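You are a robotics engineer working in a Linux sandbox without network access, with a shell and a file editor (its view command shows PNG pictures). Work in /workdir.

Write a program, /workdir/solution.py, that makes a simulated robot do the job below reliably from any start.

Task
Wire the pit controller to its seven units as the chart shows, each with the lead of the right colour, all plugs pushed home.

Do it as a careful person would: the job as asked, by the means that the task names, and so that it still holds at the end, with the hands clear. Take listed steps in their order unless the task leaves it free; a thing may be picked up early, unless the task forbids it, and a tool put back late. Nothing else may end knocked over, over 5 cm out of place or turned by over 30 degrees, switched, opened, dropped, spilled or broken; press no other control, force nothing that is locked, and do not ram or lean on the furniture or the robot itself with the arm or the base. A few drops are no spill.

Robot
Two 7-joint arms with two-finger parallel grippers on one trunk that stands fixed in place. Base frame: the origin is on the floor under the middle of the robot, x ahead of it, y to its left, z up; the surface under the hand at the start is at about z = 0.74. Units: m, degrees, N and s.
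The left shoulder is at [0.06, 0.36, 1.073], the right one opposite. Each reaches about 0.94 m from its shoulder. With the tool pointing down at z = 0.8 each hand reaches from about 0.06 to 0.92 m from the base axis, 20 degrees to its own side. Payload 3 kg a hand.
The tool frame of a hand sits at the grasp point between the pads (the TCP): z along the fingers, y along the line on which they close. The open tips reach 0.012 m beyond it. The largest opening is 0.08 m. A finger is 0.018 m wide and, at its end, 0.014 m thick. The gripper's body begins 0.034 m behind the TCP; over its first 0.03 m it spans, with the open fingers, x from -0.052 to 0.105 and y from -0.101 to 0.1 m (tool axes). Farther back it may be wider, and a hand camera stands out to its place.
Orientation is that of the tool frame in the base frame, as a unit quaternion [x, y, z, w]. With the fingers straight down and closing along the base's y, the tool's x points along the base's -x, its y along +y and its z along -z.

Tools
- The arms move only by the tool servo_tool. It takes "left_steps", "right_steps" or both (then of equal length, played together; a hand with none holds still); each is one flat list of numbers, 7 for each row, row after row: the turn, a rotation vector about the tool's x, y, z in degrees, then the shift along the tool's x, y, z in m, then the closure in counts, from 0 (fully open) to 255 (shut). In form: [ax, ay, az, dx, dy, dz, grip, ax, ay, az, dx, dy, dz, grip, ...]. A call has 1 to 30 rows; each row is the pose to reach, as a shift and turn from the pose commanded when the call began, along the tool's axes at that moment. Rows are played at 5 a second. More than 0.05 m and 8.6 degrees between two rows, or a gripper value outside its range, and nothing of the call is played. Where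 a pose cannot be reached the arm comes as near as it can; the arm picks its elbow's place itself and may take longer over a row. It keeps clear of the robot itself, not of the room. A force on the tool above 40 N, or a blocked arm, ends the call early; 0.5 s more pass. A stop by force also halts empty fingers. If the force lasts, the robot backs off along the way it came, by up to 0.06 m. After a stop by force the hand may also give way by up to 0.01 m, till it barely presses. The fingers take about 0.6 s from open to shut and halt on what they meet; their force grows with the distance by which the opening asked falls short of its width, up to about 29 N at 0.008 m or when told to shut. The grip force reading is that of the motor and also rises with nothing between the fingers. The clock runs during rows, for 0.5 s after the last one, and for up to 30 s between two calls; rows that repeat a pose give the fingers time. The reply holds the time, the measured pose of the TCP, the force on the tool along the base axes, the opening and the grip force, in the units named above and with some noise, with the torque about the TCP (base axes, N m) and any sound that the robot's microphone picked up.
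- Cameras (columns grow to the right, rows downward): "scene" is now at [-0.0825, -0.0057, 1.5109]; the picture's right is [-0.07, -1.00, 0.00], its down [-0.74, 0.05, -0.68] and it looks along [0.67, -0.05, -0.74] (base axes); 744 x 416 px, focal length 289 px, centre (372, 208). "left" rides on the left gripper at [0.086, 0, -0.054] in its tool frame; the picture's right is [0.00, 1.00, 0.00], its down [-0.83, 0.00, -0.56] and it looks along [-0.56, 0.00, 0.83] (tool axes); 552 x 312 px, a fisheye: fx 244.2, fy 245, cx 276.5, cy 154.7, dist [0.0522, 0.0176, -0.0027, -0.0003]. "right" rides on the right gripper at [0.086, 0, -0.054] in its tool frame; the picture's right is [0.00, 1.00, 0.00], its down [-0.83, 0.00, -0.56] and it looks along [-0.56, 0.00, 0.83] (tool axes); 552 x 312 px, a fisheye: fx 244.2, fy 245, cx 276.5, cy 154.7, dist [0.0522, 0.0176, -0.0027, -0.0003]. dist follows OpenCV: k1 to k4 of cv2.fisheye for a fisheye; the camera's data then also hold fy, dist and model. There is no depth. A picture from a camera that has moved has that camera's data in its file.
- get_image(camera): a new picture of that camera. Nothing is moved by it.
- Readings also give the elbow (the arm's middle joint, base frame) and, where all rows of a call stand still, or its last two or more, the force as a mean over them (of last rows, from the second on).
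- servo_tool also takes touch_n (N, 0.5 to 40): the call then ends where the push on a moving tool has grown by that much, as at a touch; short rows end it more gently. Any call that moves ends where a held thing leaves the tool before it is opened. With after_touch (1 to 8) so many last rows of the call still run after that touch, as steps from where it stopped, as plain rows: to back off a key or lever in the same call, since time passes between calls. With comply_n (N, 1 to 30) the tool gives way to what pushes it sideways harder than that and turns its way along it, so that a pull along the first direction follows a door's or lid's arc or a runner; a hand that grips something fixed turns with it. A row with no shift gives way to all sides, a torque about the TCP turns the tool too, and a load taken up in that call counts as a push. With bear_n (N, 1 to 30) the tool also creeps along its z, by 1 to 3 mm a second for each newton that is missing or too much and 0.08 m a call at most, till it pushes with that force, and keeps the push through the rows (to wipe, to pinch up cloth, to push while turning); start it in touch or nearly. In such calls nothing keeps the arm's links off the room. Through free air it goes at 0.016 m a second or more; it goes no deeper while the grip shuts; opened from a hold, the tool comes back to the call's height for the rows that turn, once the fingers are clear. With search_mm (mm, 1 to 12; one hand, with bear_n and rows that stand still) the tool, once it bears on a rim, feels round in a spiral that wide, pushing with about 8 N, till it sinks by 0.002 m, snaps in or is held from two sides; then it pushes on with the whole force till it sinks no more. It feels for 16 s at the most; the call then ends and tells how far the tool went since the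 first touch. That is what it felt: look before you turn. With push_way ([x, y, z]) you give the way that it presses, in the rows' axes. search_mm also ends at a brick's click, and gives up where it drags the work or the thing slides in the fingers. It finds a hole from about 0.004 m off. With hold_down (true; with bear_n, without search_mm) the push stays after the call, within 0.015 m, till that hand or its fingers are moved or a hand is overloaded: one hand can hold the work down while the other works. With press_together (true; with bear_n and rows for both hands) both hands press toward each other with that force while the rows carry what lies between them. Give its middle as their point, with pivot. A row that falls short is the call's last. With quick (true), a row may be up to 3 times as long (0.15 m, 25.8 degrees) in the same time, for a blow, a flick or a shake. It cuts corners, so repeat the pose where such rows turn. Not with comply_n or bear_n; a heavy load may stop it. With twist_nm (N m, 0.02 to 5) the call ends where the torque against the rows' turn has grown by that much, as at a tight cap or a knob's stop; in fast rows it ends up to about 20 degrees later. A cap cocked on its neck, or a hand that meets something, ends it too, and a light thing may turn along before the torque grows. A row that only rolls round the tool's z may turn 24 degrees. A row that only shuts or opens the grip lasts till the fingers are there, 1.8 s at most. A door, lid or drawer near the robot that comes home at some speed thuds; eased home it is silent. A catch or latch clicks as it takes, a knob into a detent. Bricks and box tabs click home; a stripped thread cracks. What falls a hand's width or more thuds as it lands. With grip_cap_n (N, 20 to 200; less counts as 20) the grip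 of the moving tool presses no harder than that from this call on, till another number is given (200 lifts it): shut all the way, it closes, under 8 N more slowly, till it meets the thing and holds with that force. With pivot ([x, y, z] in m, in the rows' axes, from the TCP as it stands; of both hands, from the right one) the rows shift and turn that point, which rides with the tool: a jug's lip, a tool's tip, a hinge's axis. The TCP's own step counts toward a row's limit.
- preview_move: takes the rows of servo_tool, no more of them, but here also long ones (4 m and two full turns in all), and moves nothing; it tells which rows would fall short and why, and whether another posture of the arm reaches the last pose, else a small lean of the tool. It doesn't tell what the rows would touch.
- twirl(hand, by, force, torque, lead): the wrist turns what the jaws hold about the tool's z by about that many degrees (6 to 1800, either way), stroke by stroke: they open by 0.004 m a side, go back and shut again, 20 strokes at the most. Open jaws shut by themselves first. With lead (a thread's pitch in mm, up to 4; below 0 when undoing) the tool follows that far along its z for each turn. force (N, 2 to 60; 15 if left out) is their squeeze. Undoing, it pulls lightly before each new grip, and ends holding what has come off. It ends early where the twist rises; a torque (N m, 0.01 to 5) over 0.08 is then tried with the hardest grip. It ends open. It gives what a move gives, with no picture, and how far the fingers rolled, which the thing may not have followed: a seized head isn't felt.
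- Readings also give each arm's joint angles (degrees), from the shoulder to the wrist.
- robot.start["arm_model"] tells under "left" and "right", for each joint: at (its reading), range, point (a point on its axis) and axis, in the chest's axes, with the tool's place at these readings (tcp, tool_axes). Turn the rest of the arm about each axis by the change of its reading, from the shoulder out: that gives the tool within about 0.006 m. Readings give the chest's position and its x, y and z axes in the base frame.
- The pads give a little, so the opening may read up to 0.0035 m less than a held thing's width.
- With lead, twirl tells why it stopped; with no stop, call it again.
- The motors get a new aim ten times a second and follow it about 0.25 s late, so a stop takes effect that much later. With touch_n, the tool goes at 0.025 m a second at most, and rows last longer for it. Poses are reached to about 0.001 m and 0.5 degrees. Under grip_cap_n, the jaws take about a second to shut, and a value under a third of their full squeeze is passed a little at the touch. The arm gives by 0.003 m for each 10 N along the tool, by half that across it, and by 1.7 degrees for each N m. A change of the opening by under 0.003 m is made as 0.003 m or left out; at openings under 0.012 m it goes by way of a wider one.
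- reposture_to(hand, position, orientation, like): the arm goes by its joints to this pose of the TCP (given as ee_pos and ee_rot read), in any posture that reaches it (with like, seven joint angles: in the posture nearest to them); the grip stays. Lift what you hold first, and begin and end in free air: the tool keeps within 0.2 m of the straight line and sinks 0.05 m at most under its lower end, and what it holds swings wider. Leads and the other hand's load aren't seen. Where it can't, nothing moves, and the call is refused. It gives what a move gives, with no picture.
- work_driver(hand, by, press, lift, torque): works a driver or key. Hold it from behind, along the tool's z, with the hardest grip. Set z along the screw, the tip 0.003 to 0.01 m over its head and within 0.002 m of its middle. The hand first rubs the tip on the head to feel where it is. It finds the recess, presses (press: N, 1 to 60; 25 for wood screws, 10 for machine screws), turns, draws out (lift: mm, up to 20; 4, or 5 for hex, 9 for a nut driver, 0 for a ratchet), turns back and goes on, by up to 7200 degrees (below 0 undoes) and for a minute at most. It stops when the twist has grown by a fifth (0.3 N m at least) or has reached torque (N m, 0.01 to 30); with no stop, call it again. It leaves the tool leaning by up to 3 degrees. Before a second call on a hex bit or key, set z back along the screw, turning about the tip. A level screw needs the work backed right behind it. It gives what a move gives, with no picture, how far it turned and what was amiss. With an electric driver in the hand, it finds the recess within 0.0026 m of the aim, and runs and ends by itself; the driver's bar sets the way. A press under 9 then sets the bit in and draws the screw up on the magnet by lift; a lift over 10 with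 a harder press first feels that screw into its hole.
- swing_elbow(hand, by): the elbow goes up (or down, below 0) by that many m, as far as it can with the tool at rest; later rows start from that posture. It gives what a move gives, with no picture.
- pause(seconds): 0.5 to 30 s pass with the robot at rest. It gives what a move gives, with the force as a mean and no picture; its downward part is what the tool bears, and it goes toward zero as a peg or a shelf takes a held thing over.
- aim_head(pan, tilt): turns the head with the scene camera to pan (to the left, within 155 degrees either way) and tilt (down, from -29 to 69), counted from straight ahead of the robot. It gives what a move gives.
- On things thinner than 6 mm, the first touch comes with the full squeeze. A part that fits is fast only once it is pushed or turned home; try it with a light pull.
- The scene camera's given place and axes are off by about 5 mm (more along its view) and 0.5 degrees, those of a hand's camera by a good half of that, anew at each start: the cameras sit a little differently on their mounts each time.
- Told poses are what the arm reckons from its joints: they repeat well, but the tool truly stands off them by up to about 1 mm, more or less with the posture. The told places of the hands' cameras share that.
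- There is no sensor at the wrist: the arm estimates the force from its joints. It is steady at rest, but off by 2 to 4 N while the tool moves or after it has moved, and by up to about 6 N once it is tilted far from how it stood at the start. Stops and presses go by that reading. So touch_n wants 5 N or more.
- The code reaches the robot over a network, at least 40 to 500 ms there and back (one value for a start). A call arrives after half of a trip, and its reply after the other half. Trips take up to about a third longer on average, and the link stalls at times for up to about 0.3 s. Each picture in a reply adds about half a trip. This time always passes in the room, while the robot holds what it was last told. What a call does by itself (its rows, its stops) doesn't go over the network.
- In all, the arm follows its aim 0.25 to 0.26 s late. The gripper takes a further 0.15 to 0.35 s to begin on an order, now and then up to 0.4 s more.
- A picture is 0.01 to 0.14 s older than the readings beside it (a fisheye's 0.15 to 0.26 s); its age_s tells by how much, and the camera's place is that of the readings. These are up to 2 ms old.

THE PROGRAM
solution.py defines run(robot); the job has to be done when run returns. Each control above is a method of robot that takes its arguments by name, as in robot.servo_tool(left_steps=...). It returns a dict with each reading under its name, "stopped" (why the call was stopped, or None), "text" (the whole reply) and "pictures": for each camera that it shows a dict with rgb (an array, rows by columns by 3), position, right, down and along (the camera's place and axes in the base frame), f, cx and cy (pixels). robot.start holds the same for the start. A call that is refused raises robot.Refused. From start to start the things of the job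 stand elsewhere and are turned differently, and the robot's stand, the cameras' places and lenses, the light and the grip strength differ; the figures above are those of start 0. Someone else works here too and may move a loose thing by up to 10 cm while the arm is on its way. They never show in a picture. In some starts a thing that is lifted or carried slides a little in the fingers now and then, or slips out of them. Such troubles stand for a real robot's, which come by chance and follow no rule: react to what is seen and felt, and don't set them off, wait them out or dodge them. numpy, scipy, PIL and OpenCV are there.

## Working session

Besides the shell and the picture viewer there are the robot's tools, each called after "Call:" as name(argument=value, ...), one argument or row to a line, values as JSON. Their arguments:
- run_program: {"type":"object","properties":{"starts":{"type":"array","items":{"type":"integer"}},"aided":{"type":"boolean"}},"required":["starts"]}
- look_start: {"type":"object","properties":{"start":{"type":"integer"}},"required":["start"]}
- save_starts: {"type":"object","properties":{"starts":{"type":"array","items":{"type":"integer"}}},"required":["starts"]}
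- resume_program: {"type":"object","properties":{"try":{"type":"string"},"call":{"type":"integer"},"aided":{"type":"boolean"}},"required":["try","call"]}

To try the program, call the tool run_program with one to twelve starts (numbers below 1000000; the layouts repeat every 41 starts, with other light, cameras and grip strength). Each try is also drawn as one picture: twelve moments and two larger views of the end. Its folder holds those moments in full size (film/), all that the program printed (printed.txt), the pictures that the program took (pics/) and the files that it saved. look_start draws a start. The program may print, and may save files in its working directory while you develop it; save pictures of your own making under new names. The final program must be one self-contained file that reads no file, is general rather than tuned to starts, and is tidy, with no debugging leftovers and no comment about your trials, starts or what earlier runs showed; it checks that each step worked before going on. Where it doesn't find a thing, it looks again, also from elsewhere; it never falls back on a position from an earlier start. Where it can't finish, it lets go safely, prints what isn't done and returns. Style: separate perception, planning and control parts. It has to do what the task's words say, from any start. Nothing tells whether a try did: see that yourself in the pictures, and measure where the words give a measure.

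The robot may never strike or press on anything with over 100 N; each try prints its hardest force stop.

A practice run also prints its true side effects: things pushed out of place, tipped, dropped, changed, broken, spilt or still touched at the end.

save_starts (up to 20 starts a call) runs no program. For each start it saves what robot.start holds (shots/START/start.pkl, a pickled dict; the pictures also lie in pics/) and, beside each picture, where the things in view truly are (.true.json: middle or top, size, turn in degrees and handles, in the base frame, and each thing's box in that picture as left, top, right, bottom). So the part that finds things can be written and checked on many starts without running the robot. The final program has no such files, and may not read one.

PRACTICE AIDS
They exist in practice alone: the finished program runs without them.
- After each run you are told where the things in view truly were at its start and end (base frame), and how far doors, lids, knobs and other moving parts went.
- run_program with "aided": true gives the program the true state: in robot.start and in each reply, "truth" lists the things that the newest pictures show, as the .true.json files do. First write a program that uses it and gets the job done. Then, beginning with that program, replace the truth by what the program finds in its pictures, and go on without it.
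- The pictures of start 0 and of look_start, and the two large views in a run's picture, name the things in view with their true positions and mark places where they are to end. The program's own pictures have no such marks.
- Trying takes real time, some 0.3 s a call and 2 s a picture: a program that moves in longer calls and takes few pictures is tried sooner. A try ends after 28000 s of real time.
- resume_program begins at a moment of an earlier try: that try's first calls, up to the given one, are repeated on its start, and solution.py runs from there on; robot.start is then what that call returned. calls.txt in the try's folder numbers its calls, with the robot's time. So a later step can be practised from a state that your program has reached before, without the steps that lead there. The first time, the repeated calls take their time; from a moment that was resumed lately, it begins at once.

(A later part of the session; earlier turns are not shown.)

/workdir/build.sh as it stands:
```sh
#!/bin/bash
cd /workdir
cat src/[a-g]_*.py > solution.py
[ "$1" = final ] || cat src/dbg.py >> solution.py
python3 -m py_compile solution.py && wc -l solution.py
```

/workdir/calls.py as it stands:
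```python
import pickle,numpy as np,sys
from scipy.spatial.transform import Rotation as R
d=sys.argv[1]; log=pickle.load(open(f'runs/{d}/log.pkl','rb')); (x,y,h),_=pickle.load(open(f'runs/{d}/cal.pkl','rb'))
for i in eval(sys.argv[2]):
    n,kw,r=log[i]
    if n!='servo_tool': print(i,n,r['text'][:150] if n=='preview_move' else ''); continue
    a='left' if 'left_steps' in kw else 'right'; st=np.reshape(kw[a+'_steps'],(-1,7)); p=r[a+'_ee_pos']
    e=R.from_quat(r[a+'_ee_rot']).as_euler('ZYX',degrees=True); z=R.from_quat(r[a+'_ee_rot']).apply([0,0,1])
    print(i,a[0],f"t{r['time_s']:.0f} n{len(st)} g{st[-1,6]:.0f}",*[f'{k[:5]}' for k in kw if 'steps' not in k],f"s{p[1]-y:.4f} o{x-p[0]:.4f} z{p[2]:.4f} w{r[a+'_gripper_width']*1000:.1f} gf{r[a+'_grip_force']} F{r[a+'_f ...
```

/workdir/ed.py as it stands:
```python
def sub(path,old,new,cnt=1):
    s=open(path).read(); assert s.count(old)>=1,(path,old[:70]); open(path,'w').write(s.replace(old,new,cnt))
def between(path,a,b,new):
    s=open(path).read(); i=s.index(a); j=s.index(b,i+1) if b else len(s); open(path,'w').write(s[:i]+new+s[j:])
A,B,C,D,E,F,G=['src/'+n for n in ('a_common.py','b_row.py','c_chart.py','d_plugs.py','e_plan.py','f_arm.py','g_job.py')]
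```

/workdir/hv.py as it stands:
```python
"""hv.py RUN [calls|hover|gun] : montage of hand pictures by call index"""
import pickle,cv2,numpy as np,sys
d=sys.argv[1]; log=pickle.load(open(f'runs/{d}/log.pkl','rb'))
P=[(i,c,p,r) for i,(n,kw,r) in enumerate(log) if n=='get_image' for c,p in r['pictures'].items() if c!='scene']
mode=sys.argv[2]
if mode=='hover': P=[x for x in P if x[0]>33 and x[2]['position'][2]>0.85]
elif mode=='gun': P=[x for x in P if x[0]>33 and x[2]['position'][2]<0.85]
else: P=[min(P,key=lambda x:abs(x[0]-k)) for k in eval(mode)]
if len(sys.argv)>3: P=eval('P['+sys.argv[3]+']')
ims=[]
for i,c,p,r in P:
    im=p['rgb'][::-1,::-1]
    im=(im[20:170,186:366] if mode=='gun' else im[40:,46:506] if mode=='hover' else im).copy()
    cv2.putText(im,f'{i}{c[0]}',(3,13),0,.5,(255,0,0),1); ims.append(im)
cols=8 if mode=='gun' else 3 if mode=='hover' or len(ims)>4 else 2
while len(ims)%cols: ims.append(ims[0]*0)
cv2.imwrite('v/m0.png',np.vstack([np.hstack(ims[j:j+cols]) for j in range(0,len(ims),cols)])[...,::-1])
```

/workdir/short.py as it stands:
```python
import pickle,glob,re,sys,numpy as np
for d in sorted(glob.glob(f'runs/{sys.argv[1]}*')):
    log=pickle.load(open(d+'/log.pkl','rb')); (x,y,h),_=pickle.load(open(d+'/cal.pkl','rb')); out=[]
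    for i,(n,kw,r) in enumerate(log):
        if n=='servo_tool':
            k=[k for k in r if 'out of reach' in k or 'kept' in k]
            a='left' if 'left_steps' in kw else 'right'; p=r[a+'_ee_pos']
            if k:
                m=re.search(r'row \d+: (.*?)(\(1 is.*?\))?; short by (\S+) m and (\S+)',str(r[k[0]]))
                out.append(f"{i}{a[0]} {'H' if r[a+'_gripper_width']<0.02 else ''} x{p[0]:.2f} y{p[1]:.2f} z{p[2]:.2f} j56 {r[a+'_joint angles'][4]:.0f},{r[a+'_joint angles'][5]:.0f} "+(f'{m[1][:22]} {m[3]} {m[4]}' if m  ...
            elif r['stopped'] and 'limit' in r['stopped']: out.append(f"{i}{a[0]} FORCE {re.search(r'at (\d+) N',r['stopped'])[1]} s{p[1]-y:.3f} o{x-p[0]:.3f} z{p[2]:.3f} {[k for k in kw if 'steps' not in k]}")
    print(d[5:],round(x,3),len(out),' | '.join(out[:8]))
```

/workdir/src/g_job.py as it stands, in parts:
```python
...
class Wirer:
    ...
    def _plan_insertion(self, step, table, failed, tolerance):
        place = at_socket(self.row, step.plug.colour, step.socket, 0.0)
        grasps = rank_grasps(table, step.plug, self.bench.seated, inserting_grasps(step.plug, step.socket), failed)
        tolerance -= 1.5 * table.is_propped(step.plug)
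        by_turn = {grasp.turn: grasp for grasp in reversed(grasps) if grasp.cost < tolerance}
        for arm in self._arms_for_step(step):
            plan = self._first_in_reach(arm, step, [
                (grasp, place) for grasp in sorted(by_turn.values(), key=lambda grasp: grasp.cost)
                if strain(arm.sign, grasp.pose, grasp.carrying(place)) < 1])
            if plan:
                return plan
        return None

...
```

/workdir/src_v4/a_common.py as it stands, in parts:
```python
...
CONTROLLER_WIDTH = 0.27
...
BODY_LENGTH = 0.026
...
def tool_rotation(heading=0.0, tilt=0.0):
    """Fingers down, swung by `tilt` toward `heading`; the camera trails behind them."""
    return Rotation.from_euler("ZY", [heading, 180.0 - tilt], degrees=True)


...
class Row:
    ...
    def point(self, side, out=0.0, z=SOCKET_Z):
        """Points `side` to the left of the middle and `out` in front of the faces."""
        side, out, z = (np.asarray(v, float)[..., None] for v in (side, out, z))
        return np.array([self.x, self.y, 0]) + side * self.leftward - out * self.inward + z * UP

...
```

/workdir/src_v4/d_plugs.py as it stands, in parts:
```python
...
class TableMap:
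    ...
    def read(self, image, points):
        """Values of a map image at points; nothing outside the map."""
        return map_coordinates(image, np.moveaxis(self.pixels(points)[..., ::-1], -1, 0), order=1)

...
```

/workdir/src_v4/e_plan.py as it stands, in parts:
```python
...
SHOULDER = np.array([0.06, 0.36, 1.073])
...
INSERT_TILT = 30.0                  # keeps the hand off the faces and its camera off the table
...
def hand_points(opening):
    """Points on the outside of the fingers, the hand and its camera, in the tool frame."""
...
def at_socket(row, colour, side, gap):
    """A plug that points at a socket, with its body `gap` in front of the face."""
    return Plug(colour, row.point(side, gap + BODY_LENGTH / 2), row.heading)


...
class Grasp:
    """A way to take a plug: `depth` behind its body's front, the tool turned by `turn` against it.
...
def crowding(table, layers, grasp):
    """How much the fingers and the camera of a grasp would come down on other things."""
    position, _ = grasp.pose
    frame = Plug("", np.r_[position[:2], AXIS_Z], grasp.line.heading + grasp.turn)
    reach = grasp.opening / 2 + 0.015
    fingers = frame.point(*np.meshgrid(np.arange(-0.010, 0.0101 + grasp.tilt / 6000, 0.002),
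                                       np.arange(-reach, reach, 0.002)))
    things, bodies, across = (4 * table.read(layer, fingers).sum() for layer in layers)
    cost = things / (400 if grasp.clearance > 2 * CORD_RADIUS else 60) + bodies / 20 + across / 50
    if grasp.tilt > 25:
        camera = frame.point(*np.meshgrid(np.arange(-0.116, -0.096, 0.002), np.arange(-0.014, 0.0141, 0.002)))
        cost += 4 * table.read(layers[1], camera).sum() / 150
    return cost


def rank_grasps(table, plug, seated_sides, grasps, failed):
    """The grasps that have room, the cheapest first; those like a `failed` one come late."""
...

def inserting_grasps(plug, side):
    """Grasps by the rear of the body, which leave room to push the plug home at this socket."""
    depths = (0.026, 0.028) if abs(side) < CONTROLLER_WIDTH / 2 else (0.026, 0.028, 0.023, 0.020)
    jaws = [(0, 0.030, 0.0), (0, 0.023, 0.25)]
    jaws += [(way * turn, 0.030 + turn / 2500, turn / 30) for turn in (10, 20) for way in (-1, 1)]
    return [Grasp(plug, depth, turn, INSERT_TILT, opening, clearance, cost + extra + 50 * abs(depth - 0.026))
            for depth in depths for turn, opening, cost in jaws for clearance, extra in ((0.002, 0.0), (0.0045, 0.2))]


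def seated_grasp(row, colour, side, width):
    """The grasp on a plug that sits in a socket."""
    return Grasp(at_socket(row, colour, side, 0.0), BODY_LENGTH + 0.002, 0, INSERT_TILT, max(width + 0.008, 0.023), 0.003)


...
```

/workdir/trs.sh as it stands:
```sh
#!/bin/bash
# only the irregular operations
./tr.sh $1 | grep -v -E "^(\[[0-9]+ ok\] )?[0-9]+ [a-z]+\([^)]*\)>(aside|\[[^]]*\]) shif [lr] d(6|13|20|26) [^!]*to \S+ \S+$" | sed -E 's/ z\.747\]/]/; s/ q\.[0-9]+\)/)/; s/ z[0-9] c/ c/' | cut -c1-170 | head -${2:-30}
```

```bash
cd /workdir && python3 - <<'P'
from ed import *
sub(E,'''def inserting_grasps(plug, side):
    """Grasps by the rear of the body, which leave room to push the plug home at this socket."""
    depths = (0.026, 0.028) if abs(side) < CONTROLLER_WIDTH / 2 else (0.026, 0.028, 0.023, 0.020)
''','''def socket_tilt(row, side):
    """Tilt of the hand at a socket: less at a unit close before a shoulder, where the wrist nears its stop."""
    socket = row.point(side)
    cramped = np.hypot(socket[0] - SHOULDER[0], abs(socket[1]) - SHOULDER[1]) < 0.54
    return INSERT_TILT - 5 * (cramped and abs(side) > CONTROLLER_WIDTH / 2)


def inserting_grasps(row, plug, side):
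    """Grasps by the rear of the body, which leave room to push the plug home at this socket."""
    tilt = socket_tilt(row, side)
    roomy = abs(side) > CONTROLLER_WIDTH / 2 and tilt == INSERT_TILT
    depths = (0.026, 0.028, 0.023, 0.020) if roomy else (0.026, 0.028)
''')
sub(E,"return [Grasp(plug, depth, turn, INSERT_TILT, opening,","return [Grasp(plug, depth, turn, tilt, opening,")
sub(E,'''    return Grasp(at_socket(row, colour, side, 0.0), BODY_LENGTH + 0.002, 0, INSERT_TILT, max(width + 0.008, 0.023), 0.003)
''','''    return Grasp(at_socket(row, colour, side, 0.0), BODY_LENGTH + 0.002, 0, socket_tilt(row, side),
                 max(width + 0.008, 0.023), 0.003)
''')
sub(E,"if grasp.tilt > 25:","if grasp.tilt > 20:")
sub(G,'''        grasps = rank_grasps(table, step.plug, self.bench.seated, inserting_grasps(step.plug, step.socket), failed)
''','''        grasps = inserting_grasps(self.row, step.plug, step.socket)
        grasps = rank_grasps(table, step.plug, self.bench.seated, grasps, failed)
''')
P
python3 - <<'P'
exec(open('/workdir/src/a_common.py').read()); exec(open('/workdir/src/e_plan.py').read().split('# Planning: grasps')[0])
for t in (30,25):
    p=tool_rotation(0,t).apply(hand_points(0.03)); print(t,p[:,0].max())
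P
```

```text
30 0.022783320996790816
25 0.02832149227844467
```

```bash
cd /workdir && ./build.sh && cat > ok.py <<'P'
import sys,re,glob
for d in sorted(glob.glob(f'runs/{sys.argv[1]}*')):
    L=open(d+'/trace.txt').read().split('\n')
    snaps={};
    for l in L:
        m=re.search(r' _insert \w+ G\(.*?\) (\S+) -> True(.*)',l)
        if m: snaps[round(float(m[1]),2)]='snap' in m[2]
    import pickle,numpy as np
    log=pickle.load(open(d+'/log.pkl','rb')); (x,y,h),_=pickle.load(open(d+'/cal.pkl','rb')); gaps={}
    for l in L:
        m=re.match(r'(\d+)-(\d+) t\d+ press_home (\S+)',l)
        if m:
            g=None
            for i in range(int(m[1]),int(m[2])+1):
                n,kw,r=log[i]
                if 'bear_n' in kw:
                    a='left' if 'left_steps' in kw else 'right'; p=r[a+'_ee_pos']; p0=log[i-1][2][a+'_ee_pos']
                    g=f"{(p[0]-p0[0])*1000:.1f}"+('*' if 'snap' in str(r.get('heard')) else '')+('' if 0.0125<r[a+'_gripper_width']<0.016 else f"w{r[a+'_gripper_width']*1000:.0f}")
            gaps[round(float(m[3]),2)]=g
    print(d[5:],'snaps',sum(snaps.values()),'/',len(snaps),'press',' '.join(str(gaps[k]) for k in sorted(gaps)))
P
python3 ok.py 018
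```

```text
1841 solution.py
018_start100 snaps 14 / 14 press 0.1 0.1 0.3 0.1 0.1 0.2 0.1 0.1 0.3 0.1 0.2 0.3 0.2 0.1
018_start102 snaps 14 / 14 press 0.1 0.2 0.4 0.1 0.2 0.2 0.1 0.1 0.2 0.1 0.4 0.1 0.3 0.3
018_start159 snaps 14 / 14 press 0.3 0.3 0.2 0.1 0.2 0.3 0.1 0.2 0.2 0.2 0.2 0.1 0.1 0.1
018_start83 snaps 14 / 14 press 0.3 0.1 0.2 0.1 0.1 0.3 0.1 0.1 0.2 0.2 0.3 0.2 0.3 0.1
018_start86 snaps 14 / 14 press 0.3 0.4 0.4 0.4 0.4 0.4 0.4 0.4 0.3 0.4 0.3 0.2 0.2 0.3
018_start92 snaps 14 / 14 press 0.6 0.3 0.2 0.2 0.3 0.4 0.1 0.3 0.1 0.1 0.2 0.2 0.1 0.1
018_start95 snaps 14 / 14 press 0.3 0.3 0.5 0.2 0.2 0.2 0.2 0.3 0.4 0.1 0.2 0.1 0.2 0.2
018_start97 snaps 14 / 14 press 0.2 0.5 0.5 0.2 0.2 0.4 0.5 0.2 1.1 0.3 0.2 0.2 0.2 0.4
```

Call:
run_program(
  starts=[87,105,106,107,108,110,111,114,115,116,119,120],
)

```text
start 87: the program ran to its end; ended at 2198 s after 1344 calls; force stops 3, the hardest at 58 N; side effects: none; picture: runs/020_start87/film.png
truly, at the start (base frame, m): black lead middle [0.369, 0.059, 0.743]; black plug middle [0.508, 0.066, 0.747], turned -124.0 degrees; black plug middle [0.478, 0.021, 0.747], turned -124.0 degrees; red lead middle [0.34, -0.149, 0.743]; red plug middle [0.475, -0.175, 0.747], turned -112.0 degrees; red plug middle [0.454, -0.225, 0.747], turned -112.0 degrees; yellow lead middle [0.347, 0.231, 0.743]; yellow plug middle [0.478, 0.27, 0.747], turned -85.0 degrees; yellow plug middle [0.483, 0.216, 0.747], turned -85.0 degrees; purple lead middle [0.392, -0.394, 0.744]; purple plug middle [0.519, -0.446, 0.747], turned -123.0 degrees; purple plug middle [0.488, -0.491, 0.747], turned -123.0 degrees; green lead middle [0.412, -0.321, 0.744]; green plug middle [0.525, -0.268, 0.747], turned -79.0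 degrees; green plug middle [0.545, -0.319, 0.747], turned -78.0 degrees; blue lead middle [0.319, 0.114, 0.743]
truly, at the end (base frame, m): black lead middle [0.473, 0.148, 0.761]; black plug middle [0.571, 0.31, 0.78], turned -90.0 degrees; black plug middle [0.571, -0.003, 0.78], turned -91.0 degrees; red lead middle [0.455, 0.087, 0.76]; red plug middle [0.571, 0.21, 0.78], turned -91.0 degrees; red plug middle [0.571, -0.039, 0.78], turned -91.0 degrees; yellow lead middle [0.44, 0.072, 0.759]; yellow plug middle [0.571, 0.115, 0.78], turned -91.0 degrees; yellow plug middle [0.571, 0.033, 0.78], turned -91.0 degrees; purple lead middle [0.476, -0.196, 0.762]; purple plug middle [0.571, -0.111, 0.78], turned 80.0 degrees; purple plug middle [0.571, -0.255, 0.78], turned 89.0 degrees; green lead middle [0.46, -0.198, 0.756]; green plug middle [0.563, -0.075, 0.78], turned -91.0 degrees; green plug middle [0.563, -0.33, 0.78], turned -90.0 degrees; blue lead middle [0.454, -0.287, 0.763]
All plugs are home.

start 105: the program ran to its end; ended at 2699 s after 1259 calls; force stops 1, the hardest at 40 N; side effects: none; picture: runs/020_start105/film.png
truly, at the start (base frame, m): black lead middle [0.331, 0.081, 0.743]; black plug middle [0.464, 0.113, 0.747], turned -88.0 degrees; black plug middle [0.466, 0.059, 0.747], turned -88.0 degrees; red lead middle [0.36, -0.146, 0.743]; red plug middle [0.496, -0.134, 0.747], turned -96.0 degrees; red plug middle [0.49, -0.187, 0.747], turned -96.0 degrees; yellow lead middle [0.406, 0.356, 0.743]; yellow plug middle [0.539, 0.327, 0.747], turned -114.0 degrees; yellow plug middle [0.517, 0.277, 0.747], turned -114.0 degrees; purple lead middle [0.334, -0.299, 0.744]; purple plug middle [0.462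, -0.318, 0.748], turned -113.0 degrees; purple plug middle [0.455, -0.375, 0.747], turned -117.0 degrees; green lead middle [0.391, -0.262, 0.743]; green plug middle [0.514, -0.224, 0.747], turned -87.0 degrees; green plug middle [0.519, -0.278, 0.747], turned -85.0 degrees; blue lead middle [0.409, 0.172, 0.743]
truly, at the end (base frame, m): black lead middle [0.499, 0.21, 0.776]; black plug middle [0.571, 0.36, 0.78], turned -90.0 degrees; black plug middle [0.571, 0.047, 0.78], turned -90.0 degrees; red lead middle [0.455, 0.135, 0.759]; red plug middle [0.571, 0.26, 0.78], turned -89.0 degrees; red plug middle [0.571, 0.011, 0.78], turned -90.0 degrees; yellow lead middle [0.467, 0.168, 0.768]; yellow plug middle [0.571, 0.165, 0.78], turned 89.0 degrees; yellow plug middle [0.571, 0.083, 0.78], turned -90.0 degrees; purple lead middle [0.443, -0.134, 0.759]; purple plug middle [0.571, -0.061, 0.78], turned -90.0 degrees; purple plug middle [0.571, -0.205, 0.78], turned -90.0 degrees; green lead middle [0.456, -0.152, 0.759]; green plug middle [0.563, -0.025, 0.78], turned -90.0 degrees; green plug middle [0.563, -0.28, 0.78], turned -90.0 degrees; blue lead middle [0.451, -0.243, 0.759]
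All plugs are home.

start 106: the program ran to its end; ended at 1646 s after 696 calls; force stops 0; side effects: none; picture: runs/020_start106/film.png
truly, at the start (base frame, m): black lead middle [0.408, 0.056, 0.743]; black plug middle [0.537, 0.102, 0.747], turned -82.0 degrees; black plug middle [0.545, 0.049, 0.747], turned -82.0 degrees; red lead middle [0.431, -0.067, 0.745]; red plug middle [0.567, -0.096, 0.747], turned -110.0 degrees; red plug middle [0.542, -0.143, 0.747], turned -111.0 degrees; yellow lead middle [0.417, 0.241, 0.743]; yellow plug middle [0.516, 0.335, 0.747], turned -58.0 degrees; yellow plug middle [0.545, 0.289, 0.747], turned -60.0 degrees; purple lead middle [0.434, -0.36, 0.743]; purple plug middle [0.568, -0.332, 0.747], turned -89.0 degrees; purple plug middle [0.569, -0.386, 0.747], turned -89.0 degrees; green lead middle [0.445, -0.235, 0.743]; green plug middle [0.574, -0.241, 0.747], turned -105.0 degrees; green plug middle [0.561, -0.293, 0.747], turned -105.0 degrees; blue lead middle [0.393, 0.183, 0.745]
truly, at the end (base frame, m): black lead middle [0.522, 0.203, 0.758]; black plug middle [0.621, 0.36, 0.78], turned -90.0 degrees; black plug middle [0.621, 0.047, 0.78], turned -91.0 degrees; red lead middle [0.505, 0.136, 0.759]; red plug middle [0.621, 0.26, 0.78], turned -89.0 degrees; red plug middle [0.621, 0.011, 0.78], turned -90.0 degrees; yellow lead middle [0.497, 0.119, 0.76]; yellow plug middle [0.621, 0.083, 0.78], turned -90.0 degrees; yellow plug middle [0.621, 0.165, 0.78], turned -90.0 degrees; purple lead middle [0.493, -0.134, 0.758]; purple plug middle [0.621, -0.061, 0.78], turned -90.0 degrees; purple plug middle [0.621, -0.205, 0.78], turned -90.0 degrees; green lead middle [0.507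, -0.153, 0.758]; green plug middle [0.613, -0.025, 0.78], turned -91.0 degrees; green plug middle [0.613, -0.28, 0.78], turned -90.0 degrees; blue lead middle [0.5, -0.243, 0.76]
All plugs are home.

start 107: the program ran to its end; ended at 1988 s after 671 calls; force stops 0; side effects: none; picture: runs/020_start107/film.png
truly, at the start (base frame, m): black lead middle [0.467, 0.134, 0.743]; black plug middle [0.604, 0.125, 0.747], turned -105.0 degrees; black plug middle [0.589, 0.073, 0.747], turned -105.0 degrees; red lead middle [0.532, -0.144, 0.743]; red plug middle [0.657, -0.089, 0.747], turned -78.0 degrees; red plug middle [0.669, -0.142, 0.747], turned -78.0 degrees; yellow lead middle [0.514, 0.296, 0.743]; yellow plug middle [0.626, 0.374, 0.747], turned -67.0 degrees; yellow plug middle [0.648, 0.324, 0.747], turned -67.0 degrees; purple lead middle [0.547, -0.366, 0.744]; purple plug middle [0.673, -0.359, 0.747], turned -96.0 degrees; purple plug middle [0.684, -0.412, 0.747], turned -100.0 degrees; green lead middle [0.563, -0.287, 0.744]; green plug middle [0.681, -0.223, 0.747], turned -74.0 degrees; green plug middle [0.686, -0.278, 0.747], turned -71.0 degrees; blue lead middle [0.557, 0.164, 0.743]
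truly, at the end (base frame, m): black lead middle [0.622, 0.202, 0.757]; black plug middle [0.721, 0.36, 0.78], turned -89.0 degrees; black plug middle [0.721, 0.047, 0.78], turned -91.0 degrees; red lead middle [0.606, 0.135, 0.757]; red plug middle [0.721, 0.26, 0.78], turned -90.0 degrees; red plug middle [0.721, 0.011, 0.78], turned -91.0 degrees; yellow lead middle [0.591, 0.114, 0.758]; yellow plug middle [0.721, 0.165, 0.78], turned -90.0 degrees; yellow plug middle [0.721, 0.083, 0.78], turned -90.0 degrees; purple lead middle [0.593, -0.131, 0.758]; purple plug middle [0.721, -0.061, 0.78], turned -91.0 degrees; purple plug middle [0.721, -0.205, 0.78], turned -90.0 degrees; green lead middle [0.607, -0.154, 0.757]; green plug middle [0.713, -0.025, 0.78], turned -91.0 degrees; green plug middle [0.713, -0.28, 0.78], turned -90.0 degrees; blue lead middle [0.607, -0.225, 0.761]
All plugs are home.

start 108: the program ran to its end; ended at 1683 s after 607 calls; force stops 1, the hardest at 40 N; side effects: none; picture: runs/020_start108/film.png
truly, at the start (base frame, m): black lead middle [0.537, 0.035, 0.743]; black plug middle [0.674, 0.039, 0.747], turned -100.0 degrees; black plug middle [0.665, -0.014, 0.747], turned -100.0 degrees; red lead middle [0.465, -0.238, 0.743]; red plug middle [0.599, -0.207, 0.747], turned -89.0 degrees; red plug middle [0.6, -0.261, 0.747], turned -89.0 degrees; yellow lead middle [0.493, 0.245, 0.743]; yellow plug middle [0.628, 0.227, 0.747], turned -109.0 degrees; yellow plug middle [0.611, 0.176, 0.747], turned -109.0 degrees; purple lead middle [0.55, -0.401, 0.749]; purple plug middle [0.67, -0.461, 0.747], turned -128.0 degrees; purple plug middle [0.637, -0.504, 0.747], turned -128.0 degrees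; green lead middle [0.475, -0.432, 0.743]; green plug middle [0.577, -0.352, 0.747], turned -64.0 degrees; green plug middle [0.601, -0.401, 0.747], turned -64.0 degrees; blue lead middle [0.567, 0.112, 0.743]
truly, at the end (base frame, m): black lead middle [0.622, 0.103, 0.758]; black plug middle [0.721, 0.26, 0.78], turned -90.0 degrees; black plug middle [0.721, -0.053, 0.78], turned -90.0 degrees; red lead middle [0.605, 0.036, 0.759]; red plug middle [0.721, 0.16, 0.78], turned -90.0 degrees; red plug middle [0.721, -0.089, 0.78], turned -90.0 degrees; yellow lead middle [0.59, 0.02, 0.758]; yellow plug middle [0.721, 0.065, 0.78], turned -90.0 degrees; yellow plug middle [0.721, -0.017, 0.78], turned -91.0 degrees; purple lead middle [0.593, -0.231, 0.763]; purple plug middle [0.721, -0.161, 0.78], turned -90.0 degrees; purple plug middle [0.721, -0.305, 0.78], turned -91.0 degrees; green lead middle [0.606, -0.252, 0.759]; green plug middle [0.713, -0.125, 0.78], turned -91.0 degrees; green plug middle [0.713, -0.38, 0.78], turned -90.0 degrees; blue lead middle [0.601, -0.342, 0.76]
All plugs are home.

start 110: the program ran to its end; ended at 2162 s after 900 calls; force stops 1, the hardest at 40 N; side effects: none; picture: runs/020_start110/film.png
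truly, at the start (base frame, m): black lead middle [0.403, -0.052, 0.744]; black plug middle [0.521, 0.018, 0.747], turned -73.0 degrees; black plug middle [0.539, -0.033, 0.747], turned -70.0 degrees; red lead middle [0.433, -0.181, 0.743]; red plug middle [0.566, -0.213, 0.747], turned -115.0 degrees; red plug middle [0.543, -0.262, 0.747], turned -115.0 degrees; yellow lead middle [0.416, 0.265, 0.743]; yellow plug middle [0.551, 0.29, 0.747], turned -91.0 degrees; yellow plug middle [0.55, 0.236, 0.747], turned -91.0 degrees; purple lead middle [0.387, -0.379, 0.744]; purple plug middle [0.513, -0.432, 0.748], turned -123.0 degrees; purple plug middle [0.483, -0.477, 0.748], turned -122.0 degrees; green lead middle [0.41, -0.385, 0.745]; green plug middle [0.516, -0.314, 0.747], turned -71.0 degrees; green plug middle [0.539, -0.365, 0.747], turned -68.0 degrees; blue lead middle [0.359, 0.092, 0.743]
truly, at the end (base frame, m): black lead middle [0.523, 0.103, 0.757]; black plug middle [0.621, 0.26, 0.78], turned -90.0 degrees; black plug middle [0.621, -0.053, 0.78], turned -91.0 degrees; red lead middle [0.505, 0.036, 0.759]; red plug middle [0.621, 0.16, 0.78], turned -90.0 degrees; red plug middle [0.621, -0.089, 0.78], turned -90.0 degrees; yellow lead middle [0.49, 0.02, 0.758]; yellow plug middle [0.621, 0.065, 0.78], turned -90.0 degrees; yellow plug middle [0.621, -0.017, 0.78], turned -90.0 degrees; purple lead middle [0.51, -0.235, 0.759]; purple plug middle [0.621, -0.305, 0.78], turned -90.0 degrees; purple plug middle [0.621, -0.161, 0.78], turned -90.0 degrees; green lead middle [0.506, -0.252, 0.758]; green plug middle [0.613, -0.125, 0.78], turned -90.0 degrees; green plug middle [0.613, -0.38, 0.78], turned -90.0 degrees; blue lead middle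 [0.502, -0.342, 0.758]
All plugs are home.

start 111: the program ran to its end; ended at 5619 s after 2421 calls; force stops 0; side effects: none; picture: runs/020_start111/film.png
truly, at the start (base frame, m): black lead middle [0.365, 0.087, 0.746]; black plug middle [0.494, 0.122, 0.747], turned -91.0 degrees; black plug middle [0.504, 0.067, 0.748], turned -88.0 degrees; red lead middle [0.375, -0.147, 0.744]; red plug middle [0.51, -0.118, 0.747], turned -92.0 degrees; red plug middle [0.508, -0.172, 0.747], turned -86.0 degrees; yellow lead middle [0.304, 0.297, 0.743]; yellow plug middle [0.429, 0.353, 0.747], turned -77.0 degrees; yellow plug middle [0.441, 0.3, 0.747], turned -77.0 degrees; purple lead middle [0.382, -0.445, 0.743]; purple plug middle [0.493, -0.365, 0.747], turned -65.0 degrees; purple plug middle [0.515, -0.414, 0.747], turned -65.0 degrees; green lead middle [0.296, -0.209, 0.743]; green plug middle [0.402, -0.136, 0.747], turned -71.0 degrees; green plug middle [0.427, -0.196, 0.747], turned -74.0 degrees; blue lead middle [0.391, 0.249, 0.743]
truly, at the end (base frame, m): black lead middle [0.471, 0.195, 0.763]; black plug middle [0.571, 0.36, 0.78], turned -89.0 degrees; black plug middle [0.571, 0.047, 0.78], turned -91.0 degrees; red lead middle [0.457, 0.138, 0.764]; red plug middle [0.571, 0.26, 0.78], turned -90.0 degrees; red plug middle [0.571, 0.011, 0.78], turned -91.0 degrees; yellow lead middle [0.44, 0.123, 0.759]; yellow plug middle [0.571, 0.165, 0.78], turned -90.0 degrees; yellow plug middle [0.571, 0.083, 0.78], turned -91.0 degrees; purple lead middle [0.443, -0.132, 0.758]; purple plug middle [0.571, -0.061, 0.78], turned -90.0 degrees; purple plug middle [0.571, -0.205, 0.78], turned -90.0 degrees;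 green lead middle [0.457, -0.154, 0.759]; green plug middle [0.563, -0.025, 0.78], turned -90.0 degrees; green plug middle [0.563, -0.28, 0.78], turned -90.0 degrees; blue lead middle [0.452, -0.253, 0.759]
Not done: white plug in port F, white plug in the unit for port F.

start 114: the program ran to its end; ended at 1618 s after 600 calls; force stops 0; side effects: none; picture: runs/020_start114/film.png
truly, at the start (base frame, m): black lead middle [0.374, 0.0, 0.743]; black plug middle [0.503, 0.047, 0.747], turned -81.0 degrees; black plug middle [0.511, -0.006, 0.747], turned -81.0 degrees; red lead middle [0.325, -0.253, 0.744]; red plug middle [0.423, -0.149, 0.747], turned -55.0 degrees; red plug middle [0.447, -0.207, 0.748], turned -50.0 degrees; yellow lead middle [0.294, 0.31, 0.743]; yellow plug middle [0.427, 0.28, 0.747], turned -114.0 degrees; yellow plug middle [0.405, 0.231, 0.747], turned -114.0 degrees; purple lead middle [0.298, -0.443, 0.743]; purple plug middle [0.423, -0.387, 0.747], turned -77.0 degrees; purple plug middle [0.435, -0.439, 0.747], turned -77.0 degrees; green lead middle [0.391, -0.297, 0.743]; green plug middle [0.515, -0.264, 0.747], turned -87.0 degrees; green plug middle [0.519, -0.318, 0.747], turned -88.0 degrees; blue lead middle [0.407, 0.116, 0.743]
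truly, at the end (base frame, m): black lead middle [0.471, 0.153, 0.759]; black plug middle [0.571, 0.31, 0.78], turned -89.0 degrees; black plug middle [0.571, -0.003, 0.78], turned -91.0 degrees; red lead middle [0.455, 0.086, 0.76]; red plug middle [0.571, 0.21, 0.78], turned -90.0 degrees; red plug middle [0.571, -0.039, 0.78], turned -91.0 degrees; yellow lead middle [0.44, 0.071, 0.759]; yellow plug middle [0.571, 0.115, 0.78], turned -91.0 degrees; yellow plug middle [0.571, 0.033, 0.78], turned -91.0 degrees; purple lead middle [0.442, -0.185, 0.759]; purple plug middle [0.571, -0.111, 0.78], turned -90.0 degrees; purple plug middle [0.571, -0.255, 0.78], turned -90.0 degrees; green lead middle [0.458, -0.203, 0.757]; green plug middle [0.563, -0.075, 0.78], turned -90.0 degrees; green plug middle [0.563, -0.33, 0.78], turned -90.0 degrees; blue lead middle [0.451, -0.292, 0.762]
All plugs are home.

start 115: the program ran to its end; ended at 1583 s after 578 calls; force stops 0; side effects: none; picture: runs/020_start115/film.png
truly, at the start (base frame, m): black lead middle [0.482, -0.027, 0.743]; black plug middle [0.615, 0.007, 0.747], turned -87.0 degrees; black plug middle [0.618, -0.047, 0.747], turned -87.0 degrees; red lead middle [0.429, -0.259, 0.743]; red plug middle [0.566, -0.209, 0.747], turned -76.0 degrees; red plug middle [0.552, -0.252, 0.747], turned -69.0 degrees; yellow lead middle [0.501, 0.245, 0.743]; yellow plug middle [0.638, 0.239, 0.747], turned -104.0 degrees; yellow plug middle [0.625, 0.186, 0.747], turned -104.0 degrees; purple lead middle [0.425, -0.454, 0.743]; purple plug middle [0.559, -0.478, 0.747], turned -111.0 degrees; purple plug middle [0.54, -0.528, 0.747], turned -111.0 degrees; green lead middle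 [0.506, -0.294, 0.759]; green plug middle [0.628, -0.315, 0.747], turned -65.0 degrees; green plug middle [0.615, -0.361, 0.747], turned -33.0 degrees; blue lead middle [0.451, 0.061, 0.743]
truly, at the end (base frame, m): black lead middle [0.572, 0.103, 0.758]; black plug middle [0.671, 0.26, 0.78], turned -90.0 degrees; black plug middle [0.671, -0.053, 0.78], turned -91.0 degrees; red lead middle [0.555, 0.036, 0.759]; red plug middle [0.671, 0.16, 0.78], turned -90.0 degrees; red plug middle [0.671, -0.089, 0.78], turned -91.0 degrees; yellow lead middle [0.54, 0.021, 0.758]; yellow plug middle [0.671, 0.065, 0.78], turned -90.0 degrees; yellow plug middle [0.671, -0.017, 0.78], turned -91.0 degrees; purple lead middle [0.543, -0.234, 0.758]; purple plug middle [0.671, -0.161, 0.78], turned -90.0 degrees; purple plug middle [0.671, -0.305, 0.78], turned -90.0 degrees; green lead middle [0.557, -0.252, 0.757]; green plug middle [0.663, -0.125, 0.78], turned -91.0 degrees; green plug middle [0.663, -0.38, 0.78], turned -90.0 degrees; blue lead middle [0.551, -0.344, 0.759]
All plugs are home.

start 116: the program ran to its end; ended at 1894 s after 644 calls; force stops 0; side effects: none; picture: runs/020_start116/film.png
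truly, at the start (base frame, m): black lead middle [0.444, 0.048, 0.745]; black plug middle [0.573, 0.078, 0.747], turned -90.0 degrees; black plug middle [0.583, 0.025, 0.747], turned -94.0 degrees; red lead middle [0.453, -0.152, 0.743]; red plug middle [0.589, -0.17, 0.747], turned -109.0 degrees; red plug middle [0.571, -0.221, 0.747], turned -109.0 degrees; yellow lead middle [0.388, 0.187, 0.743]; yellow plug middle [0.484, 0.287, 0.747], turned -53.0 degrees; yellow plug middle [0.512, 0.241, 0.747], turned -53.0 degrees; purple lead middle [0.404, -0.437, 0.743]; purple plug middle [0.526, -0.374, 0.747], turned -74.0 degrees; purple plug middle [0.541, -0.426, 0.747], turned -74.0 degrees; green lead middle [0.479, -0.302, 0.743]; green plug middle [0.607, -0.282, 0.747], turned -93.0 degrees; green plug middle [0.604, -0.336, 0.747], turned -93.0 degrees; blue lead middle [0.351, 0.073, 0.745]
truly, at the end (base frame, m): black lead middle [0.571, 0.158, 0.76]; black plug middle [0.671, 0.31, 0.78], turned -90.0 degrees; black plug middle [0.671, -0.003, 0.78], turned -91.0 degrees; red lead middle [0.557, 0.085, 0.756]; red plug middle [0.671, 0.21, 0.78], turned -90.0 degrees; red plug middle [0.671, -0.039, 0.78], turned -90.0 degrees; yellow lead middle [0.54, 0.071, 0.758]; yellow plug middle [0.671, 0.115, 0.78], turned -90.0 degrees; yellow plug middle [0.671, 0.033, 0.78], turned -91.0 degrees; purple lead middle [0.543, -0.185, 0.758]; purple plug middle [0.671, -0.111, 0.78], turned -91.0 degrees; purple plug middle [0.671, -0.255, 0.78], turned -90.0 degrees; green lead middle [0.557, -0.204, 0.757]; green plug middle [0.663, -0.075, 0.78], turned -91.0 degrees; green plug middle [0.663, -0.33, 0.78], turned -90.0 degrees; blue lead middle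 [0.55, -0.292, 0.761]
All plugs are home.

start 119: the program ran to its end; ended at 1808 s after 592 calls; force stops 0; side effects: none; picture: runs/020_start119/film.png
truly, at the start (base frame, m): black lead middle [0.544, 0.054, 0.744]; black plug middle [0.68, 0.09, 0.747], turned -97.0 degrees; black plug middle [0.673, 0.037, 0.747], turned -97.0 degrees; red lead middle [0.478, -0.244, 0.743]; red plug middle [0.586, -0.16, 0.747], turned -64.0 degrees; red plug middle [0.61, -0.209, 0.747], turned -64.0 degrees; yellow lead middle [0.481, 0.279, 0.743]; yellow plug middle [0.609, 0.328, 0.747], turned -81.0 degrees; yellow plug middle [0.618, 0.275, 0.747], turned -81.0 degrees; purple lead middle [0.458, -0.392, 0.743]; purple plug middle [0.593, -0.37, 0.747], turned -92.0 degrees; purple plug middle [0.59, -0.427, 0.747], turned -95.0 degrees; green lead middle [0.471, -0.312, 0.744]; green plug middle [0.592, -0.265, 0.747], turned -76.0 degrees; green plug middle [0.6, -0.318, 0.747], turned -83.0 degrees; blue lead middle [0.468, 0.089, 0.743]
truly, at the end (base frame, m): black lead middle [0.623, 0.148, 0.758]; black plug middle [0.721, 0.31, 0.78], turned -90.0 degrees; black plug middle [0.721, -0.003, 0.78], turned -91.0 degrees; red lead middle [0.605, 0.086, 0.758]; red plug middle [0.721, 0.21, 0.78], turned -90.0 degrees; red plug middle [0.721, -0.039, 0.78], turned -91.0 degrees; yellow lead middle [0.59, 0.069, 0.758]; yellow plug middle [0.721, 0.115, 0.78], turned -91.0 degrees; yellow plug middle [0.721, 0.033, 0.78], turned -91.0 degrees; purple lead middle [0.593, -0.183, 0.758]; purple plug middle [0.721, -0.111, 0.78], turned -91.0 degrees; purple plug middle [0.721, -0.255, 0.78], turned -90.0 degrees; green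 lead middle [0.607, -0.203, 0.757]; green plug middle [0.713, -0.075, 0.78], turned -91.0 degrees; green plug middle [0.713, -0.33, 0.78], turned -90.0 degrees; blue lead middle [0.6, -0.293, 0.762]
All plugs are home.

start 120: the program ran to its end; ended at 1733 s after 632 calls; force stops 0; side effects: none; picture: runs/020_start120/film.png
truly, at the start (base frame, m): black lead middle [0.493, 0.023, 0.743]; black plug middle [0.618, 0.071, 0.747], turned -83.0 degrees; black plug middle [0.634, 0.02, 0.747], turned -81.0 degrees; red lead middle [0.49, -0.161, 0.744]; red plug middle [0.626, -0.154, 0.748], turned -98.0 degrees; red plug middle [0.62, -0.208, 0.747], turned -98.0 degrees; yellow lead middle [0.552, 0.273, 0.743]; yellow plug middle [0.686, 0.3, 0.747], turned -90.0 degrees; yellow plug middle [0.686, 0.246, 0.747], turned -90.0 degrees; purple lead middle [0.524, -0.439, 0.743]; purple plug middle [0.651, -0.389, 0.747], turned -80.0 degrees; purple plug middle [0.661, -0.442, 0.747], turned -80.0 degrees; green lead middle [0.463, -0.313, 0.743]; green plug middle [0.59, -0.29, 0.747], turned -92.0 degrees; green plug middle [0.588, -0.344, 0.747], turned -92.0 degrees; blue lead middle [0.406, 0.053, 0.743]
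truly, at the end (base frame, m): black lead middle [0.621, 0.153, 0.758]; black plug middle [0.721, 0.31, 0.78], turned -90.0 degrees; black plug middle [0.721, -0.003, 0.78], turned -91.0 degrees; red lead middle [0.605, 0.086, 0.759]; red plug middle [0.721, 0.21, 0.78], turned -90.0 degrees; red plug middle [0.721, -0.039, 0.78], turned -91.0 degrees; yellow lead middle [0.59, 0.071, 0.758]; yellow plug middle [0.721, 0.115, 0.78], turned -90.0 degrees; yellow plug middle [0.721, 0.033, 0.78], turned -91.0 degrees; purple lead middle [0.593, -0.182, 0.758]; purple plug middle [0.721, -0.111, 0.78], turned -90.0 degrees; purple plug middle [0.721, -0.255, 0.78], turned -91.0 degrees; green lead middle [0.608, -0.203, 0.757]; green plug middle [0.713, -0.075, 0.78], turned -91.0 degrees; green plug middle [0.713, -0.33, 0.78], turned -91.0 degrees; blue lead middle [0.621, -0.292, 0.765]
All plugs are home.
```

```bash
cd /workdir; python3 ok.py 020 | cut -c1-110; python3 short.py 020 | cut -c1-420; ./trs.sh 020_start111 45 | cut -c1-140
```

```text
020_start105 snaps 14 / 14 press 0.3 0.3 0.2 0.1 0.1 0.2 0.2 0.3 0.4 0.7 0.2 0.6w20 0.3 0.2
020_start106 snaps 14 / 14 press 0.7 0.2 0.1 0.3 0.1 0.1 0.3 0.1 0.3 0.2 0.2 0.3 0.2 0.3
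020_start107 snaps 14 / 14 press 0.2 0.5 0.2 0.2 0.3 0.2 0.1 0.2 0.2 0.1 0.0 0.2 0.2 0.2
020_start108 snaps 14 / 14 press 0.1 0.4 0.2 0.2 0.1 0.2 0.3 0.3 0.2 0.2 0.1 0.1 0.2 0.0
020_start110 snaps 14 / 14 press 0.5 0.3 0.2 0.3 0.3 0.6 0.2 0.0 0.2 0.2 0.8 0.2 0.1 0.2
020_start111 snaps 12 / 12 press 0.2 0.2 0.3 0.1 0.2 0.4 0.2 0.2 0.2 0.3 0.2 0.3
020_start114 snaps 14 / 14 press 0.1 0.1 0.1 0.3 0.2 0.3 0.2 0.1 0.2 0.1 0.1 0.0 0.4 0.2
020_start115 snaps 14 / 14 press 0.5 0.3 0.3 0.2 0.1 0.5 0.1 0.4 0.2 0.2 0.1 0.3 0.2 0.2
020_start116 snaps 14 / 14 press 0.2 0.4 0.3 0.2 0.2 0.3 0.1 0.2 0.3 0.2 0.1 0.2 0.3 0.3
020_start119 snaps 14 / 14 press 0.3 0.0 0.2 0.2 0.2 0.5 0.2 0.2 0.2 0.2 0.2 0.7 0.2 0.3
020_start120 snaps 14 / 14 press 0.4 0.4 0.2 0.2 0.2 0.2 0.2 0.1 0.2 0.1 0.1 0.4 0.2 0.2
020_start87 snaps 14 / 14 press 0.3 0.0 0.3 0.2 0.2 0.3 0.2 0.1 0.1 0.2 0.1 0.1 0.1 0.4
020_start105 0.575 8 117l H x0.43 y0.34 z0.84 j56 22,-33 joint 4, 6 at its end  0.021 2.0 | 131l H x0.47 y0.35 z0.83 j56 164,4 joint 1, 3, 5 at its e 0.003 4.0 | 540r H x0.54 y-0.06 z0.79 j56 125,-15 joint 3 at its end  0.001 0.0 | 546r  x0.50 y-0.20 z0.95 j56 163,-28 joint 3, 5 at its end  0.022 3.0 | 639r H x0.38 y-0.20 z1.00 j56 -90,16 joint 4 at its end  0.024 4.0 | 640r H x0.37 y-0.18 z0.96 j56 -103,39 the arm w
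020_start106 0.625 6 375r  x0.53 y-0.11 z0.92 j56 163,-33 joint 5, 6 at its end  0.01 2.0 | 376r  x0.53 y-0.15 z0.93 j56 165,-33 joint 5, 6 at its end  0.042 3.0 | 445r  x0.56 y-0.36 z0.90 j56 -116,-32 joint 6, 7 at its end  0.011 2.0 | 446r  x0.55 y-0.37 z0.90 j56 -117,-33 joint 6, 7 at its end  0.031 3.0 | 464r  x0.58 y-0.11 z0.90 j56 164,-33 joint 5, 6 at its end  0.018 3.0 | 465r  x0.56 y-0.18 z0.93 j56 164,-32 j
020_start107 0.725 0 
020_start108 0.725 1 283r FORCE 40 s-0.256 o0.029 z0.786 ['bear_n', 'push_way']
020_start110 0.625 7 282r H x0.51 y-0.36 z0.87 j56 -8,-6 joint 1, 3 at its end  0.022 1.0 | 294r H x0.51 y-0.36 z0.87 j56 -5,-6 joint 1, 3 at its end  0.023 1.0 | 327r  x0.54 y-0.38 z0.91 j56 -119,-33 joint 6, 7 at its end  0.023 5.0 | 328r  x0.54 y-0.38 z0.92 j56 -120,-33 joint 6, 7 at its end  0.04 4.0 | 376r H x0.42 y-0.31 z1.04 j56 -78,29 the arm would meet the 0.022 3.0 | 377r H x0.47 y-0.15 z0.85 j56 -110,98 jo
020_start111 0.575 9 225l  x0.44 y0.29 z0.80 j56 0,-33 joint 6 at its end  0.003 0.0 | 229l  x0.44 y0.29 z0.79 j56 2,-33 joint 6 at its end  0.006 1.0 | 380r  x0.41 y-0.20 z0.79 j56 -2,-33 joint 3, 6 at its end  0.006 1.0 | 382r  x0.43 y-0.32 z0.96 j56 163,-33 joint 5, 6 at its end  0.031 3.0 | 385r  x0.41 y-0.20 z0.78 j56 -0,-33 joint 3, 6 at its end  0.006 1.0 | 386r  x0.41 y-0.20 z0.88 j56 60,-13 the arm can't tak
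020_start114 0.576 0 
020_start115 0.674 1 408r  x0.46 y-0.15 z0.78 j56 3,-33 joint 6 at its end  0.006 0.0
020_start116 0.676 5 139l  x0.52 y0.26 z0.89 j56 164,-32 joint 5, 6 at its end  0.003 4.0 | 140l  x0.50 y0.32 z0.93 j56 164,-33 joint 5, 6 at its end  0.038 7.0 | 404r  x0.59 y-0.18 z0.92 j56 164,-32 joint 5, 6 at its end  0.02 4.0 | 405r  x0.58 y-0.20 z0.93 j56 164,-33 joint 5, 6 at its end  0.021 2.0 | 457r H x0.45 y-0.09 z0.77 j56 0,-33 joint 6 at its end  0.008 0.0
020_start119 0.724 0 
020_start120 0.725 0 
020_start87 0.575 7 31r  x0.44 y-0.34 z0.92 j56 -148,-33 joint 6, 7 at its end  0.041 6.0 | 180r FORCE 40 s0.363 o0.119 z0.759 ['touch_n'] | 190l  x0.45 y0.29 z0.78 j56 3,-33 joint 6 at its end  0.007 0.0 | 195l  x0.45 y0.29 z0.78 j56 1,-33 joint 6 at its end  0.005 0.0 | 691r  x0.52 y-0.30 z0.90 j56 163,-32 joint 5, 6 at its end  0.015 8.0 | 692r  x0.52 y-0.31 z0.90 j56 164,-33 joint 5, 6 at its end  0.034 2.0 | 935
(black red green purple white blue yellow)
111 black(s.147 o.088 h-1)>LIFT noplan
176 black(s.149 o.092 h1)>LIFT shif r d13 V c.02 to s.312 o.120
220 black(s.316 o.124 h-10)>S.385 close!w80.1 [s.527 o.124 z1.070] plug l d26 tilt25 c.22 FAIL
232 black(s.316 o.122 h-10)>S.385 shif l d13 V c.06 to s.350 o.105
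245 black(s.351 o.098 h-0)>S.385 _insert!w14.3 [s.390 o.095 z.788] plug l d26 tilt25 c.00 FAIL
[2 ok] 298 white(s.093 o.094 h-50)>aside noplan
304 red(s-.147 o.077 h4)>LIFT _carry!w14.3 [s.257 o.106 z1.165] shif l d26 V c.11 to s.025 o.105 FAIL
318 red(s.200 o.114 h68)>LIFT shif l d13 V c.37 to s.275 o.090
[2 ok] 374 green(s-.171 o.150 h16)>S-.255 close!w80.1 [s-.475 o.125 z1.070] plug r d26 tilt25 c.25 FAIL
389 green(s-.172 o.150 h14)>S-.255 shif r d13 V c.08 to s-.213 o.120
[2 ok] 505 white(s.093 o.094 h-50)>LIFT noplan
521 white(s.093 o.094 h-50)>LIFT noplan
537 white(s.093 o.095 h-50)>LIFT close!w33.9 [s.087 o.089 z.769]  STOP shif l d6 turn15 V c1.59 to s-.300 o.195 FAIL
552 white(s.093 o.095 h-50)>LIFT noplan
577 white(s.093 o.096 h-49)>LIFT w3.1 _carry!w3.1 [s.129 o.156 z1.066]  STOP shif l d58 V c3.46 to s-.300 o.195 FAIL
616 white(s.082 o.086 h-87)>LIFT noplan
634 white  notfound
651 white  notfound
666 white  notfound
680 white  notfound
710 white  notfound
724 white  notfound
738 white  notfound
752 white  notfound
766 white  notfound
780 white  notfound
794 white  notfound
808 white  notfound
822 white  notfound
836 white  notfound
850 white  notfound == white  failed
866 white  notfound
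[1 ok] 939 blue(s-.232 o.229 h-97)>S-.330 shif l d13 V c.50 to s-.263 o.120
[1 ok] 978 yellow(s.347 o.171 h14)>S.108 shif r d34 V c.76 to s.237 o.195
[2 ok] 1037 white  notfound
1051 white  notfound
1066 white  notfound
1080 white  notfound
1094 white  notfound
1108 white  notfound
1122 white  notfound
1136 white  notfound
1150 white  notfound
1164 white  notfound
```

```bash
cd /workdir && python3 hv.py 020_start111 "[5,299,506,578,617,1038]"; python3 calls.py 020_start87 "range(177,186)" | cut -c1-190; python3 - <<'P'
import pickle,re
log=pickle.load(open('/workdir/runs/020_start87/log.pkl','rb'))
for i,(n,kw,r) in enumerate(log):
    if r.get('stopped') and 'limit' in r['stopped']: print(i,[k for k in kw],r['stopped'][:250], r['left_ee_pos'],r['right_ee_pos'])
P
```

```text
177 r t230 n1 g255 s0.1542 o0.0857 z0.7617 w14.2 gf38.9 F[0.8, 0.9, 0.3]  
178 r t273 n30 g255 touch s0.1861 o0.2253 z1.0514 w14.2 gf39.0 F[1.7, 0.2, 0.4]  
179 r t287 n9 g255 touch s0.3633 o0.1335 z0.8107 w14.2 gf38.9 F[0.6, -0.7, -0.2]  
180 r t291 n12 g255 touch s0.3626 o0.1188 z0.7594 w14.2 gf39.0 F[0.0, 0.1, 1.2]   the force on the tool passed its limit at 40 N (the reading
181 r t292 n3 g166 s0.3624 o0.1187 z0.7595 w28.1 gf0.3 F[0.2, -0.9, 0.1]  
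182 r t299 n3 g166 touch s0.3623 o0.1182 z0.8903 w28.1 gf0.1 F[-0.2, 1.0, -1.5]  
183 r t301 n6 g0 s0.2288 o0.2126 z1.0042 w79.9 gf0.0 F[-1.1, -0.2, -0.1]  
184 get_image 
185 r t307 n15 g0 s-0.4237 o0.1238 z1.0707 w79.9 gf0.0 F[-0.9, -0.9, 0.9]  
180 ['right_steps', 'touch_n'] stopped in row 12 (right hand): the force on the tool passed its limit at 40 N (the readings are from after the stop); the commanded pose is now the measured one [0.4499, 0.5002, 1.07] [0.4564, 0.2879, 0.7594]
693 ['hand', 'position', 'orientation', 'like'] stopped (right hand): the force on the tool passed its limit at 58 N (the readings are from after the stop); the commanded pose is now the measured one [0.4534, 0.4993, 1.0694] [0.5914, -0.3545, 0.9336]
935 ['right_steps', 'bear_n', 'push_way'] stopped in row 8 (right hand): the force on the tool passed its limit at 42 N (the readings are from after the stop); the commanded pose is now the measured one [0.4505, 0.4998, 1.0694] [0.537, -0.1109, 0.7921]
```

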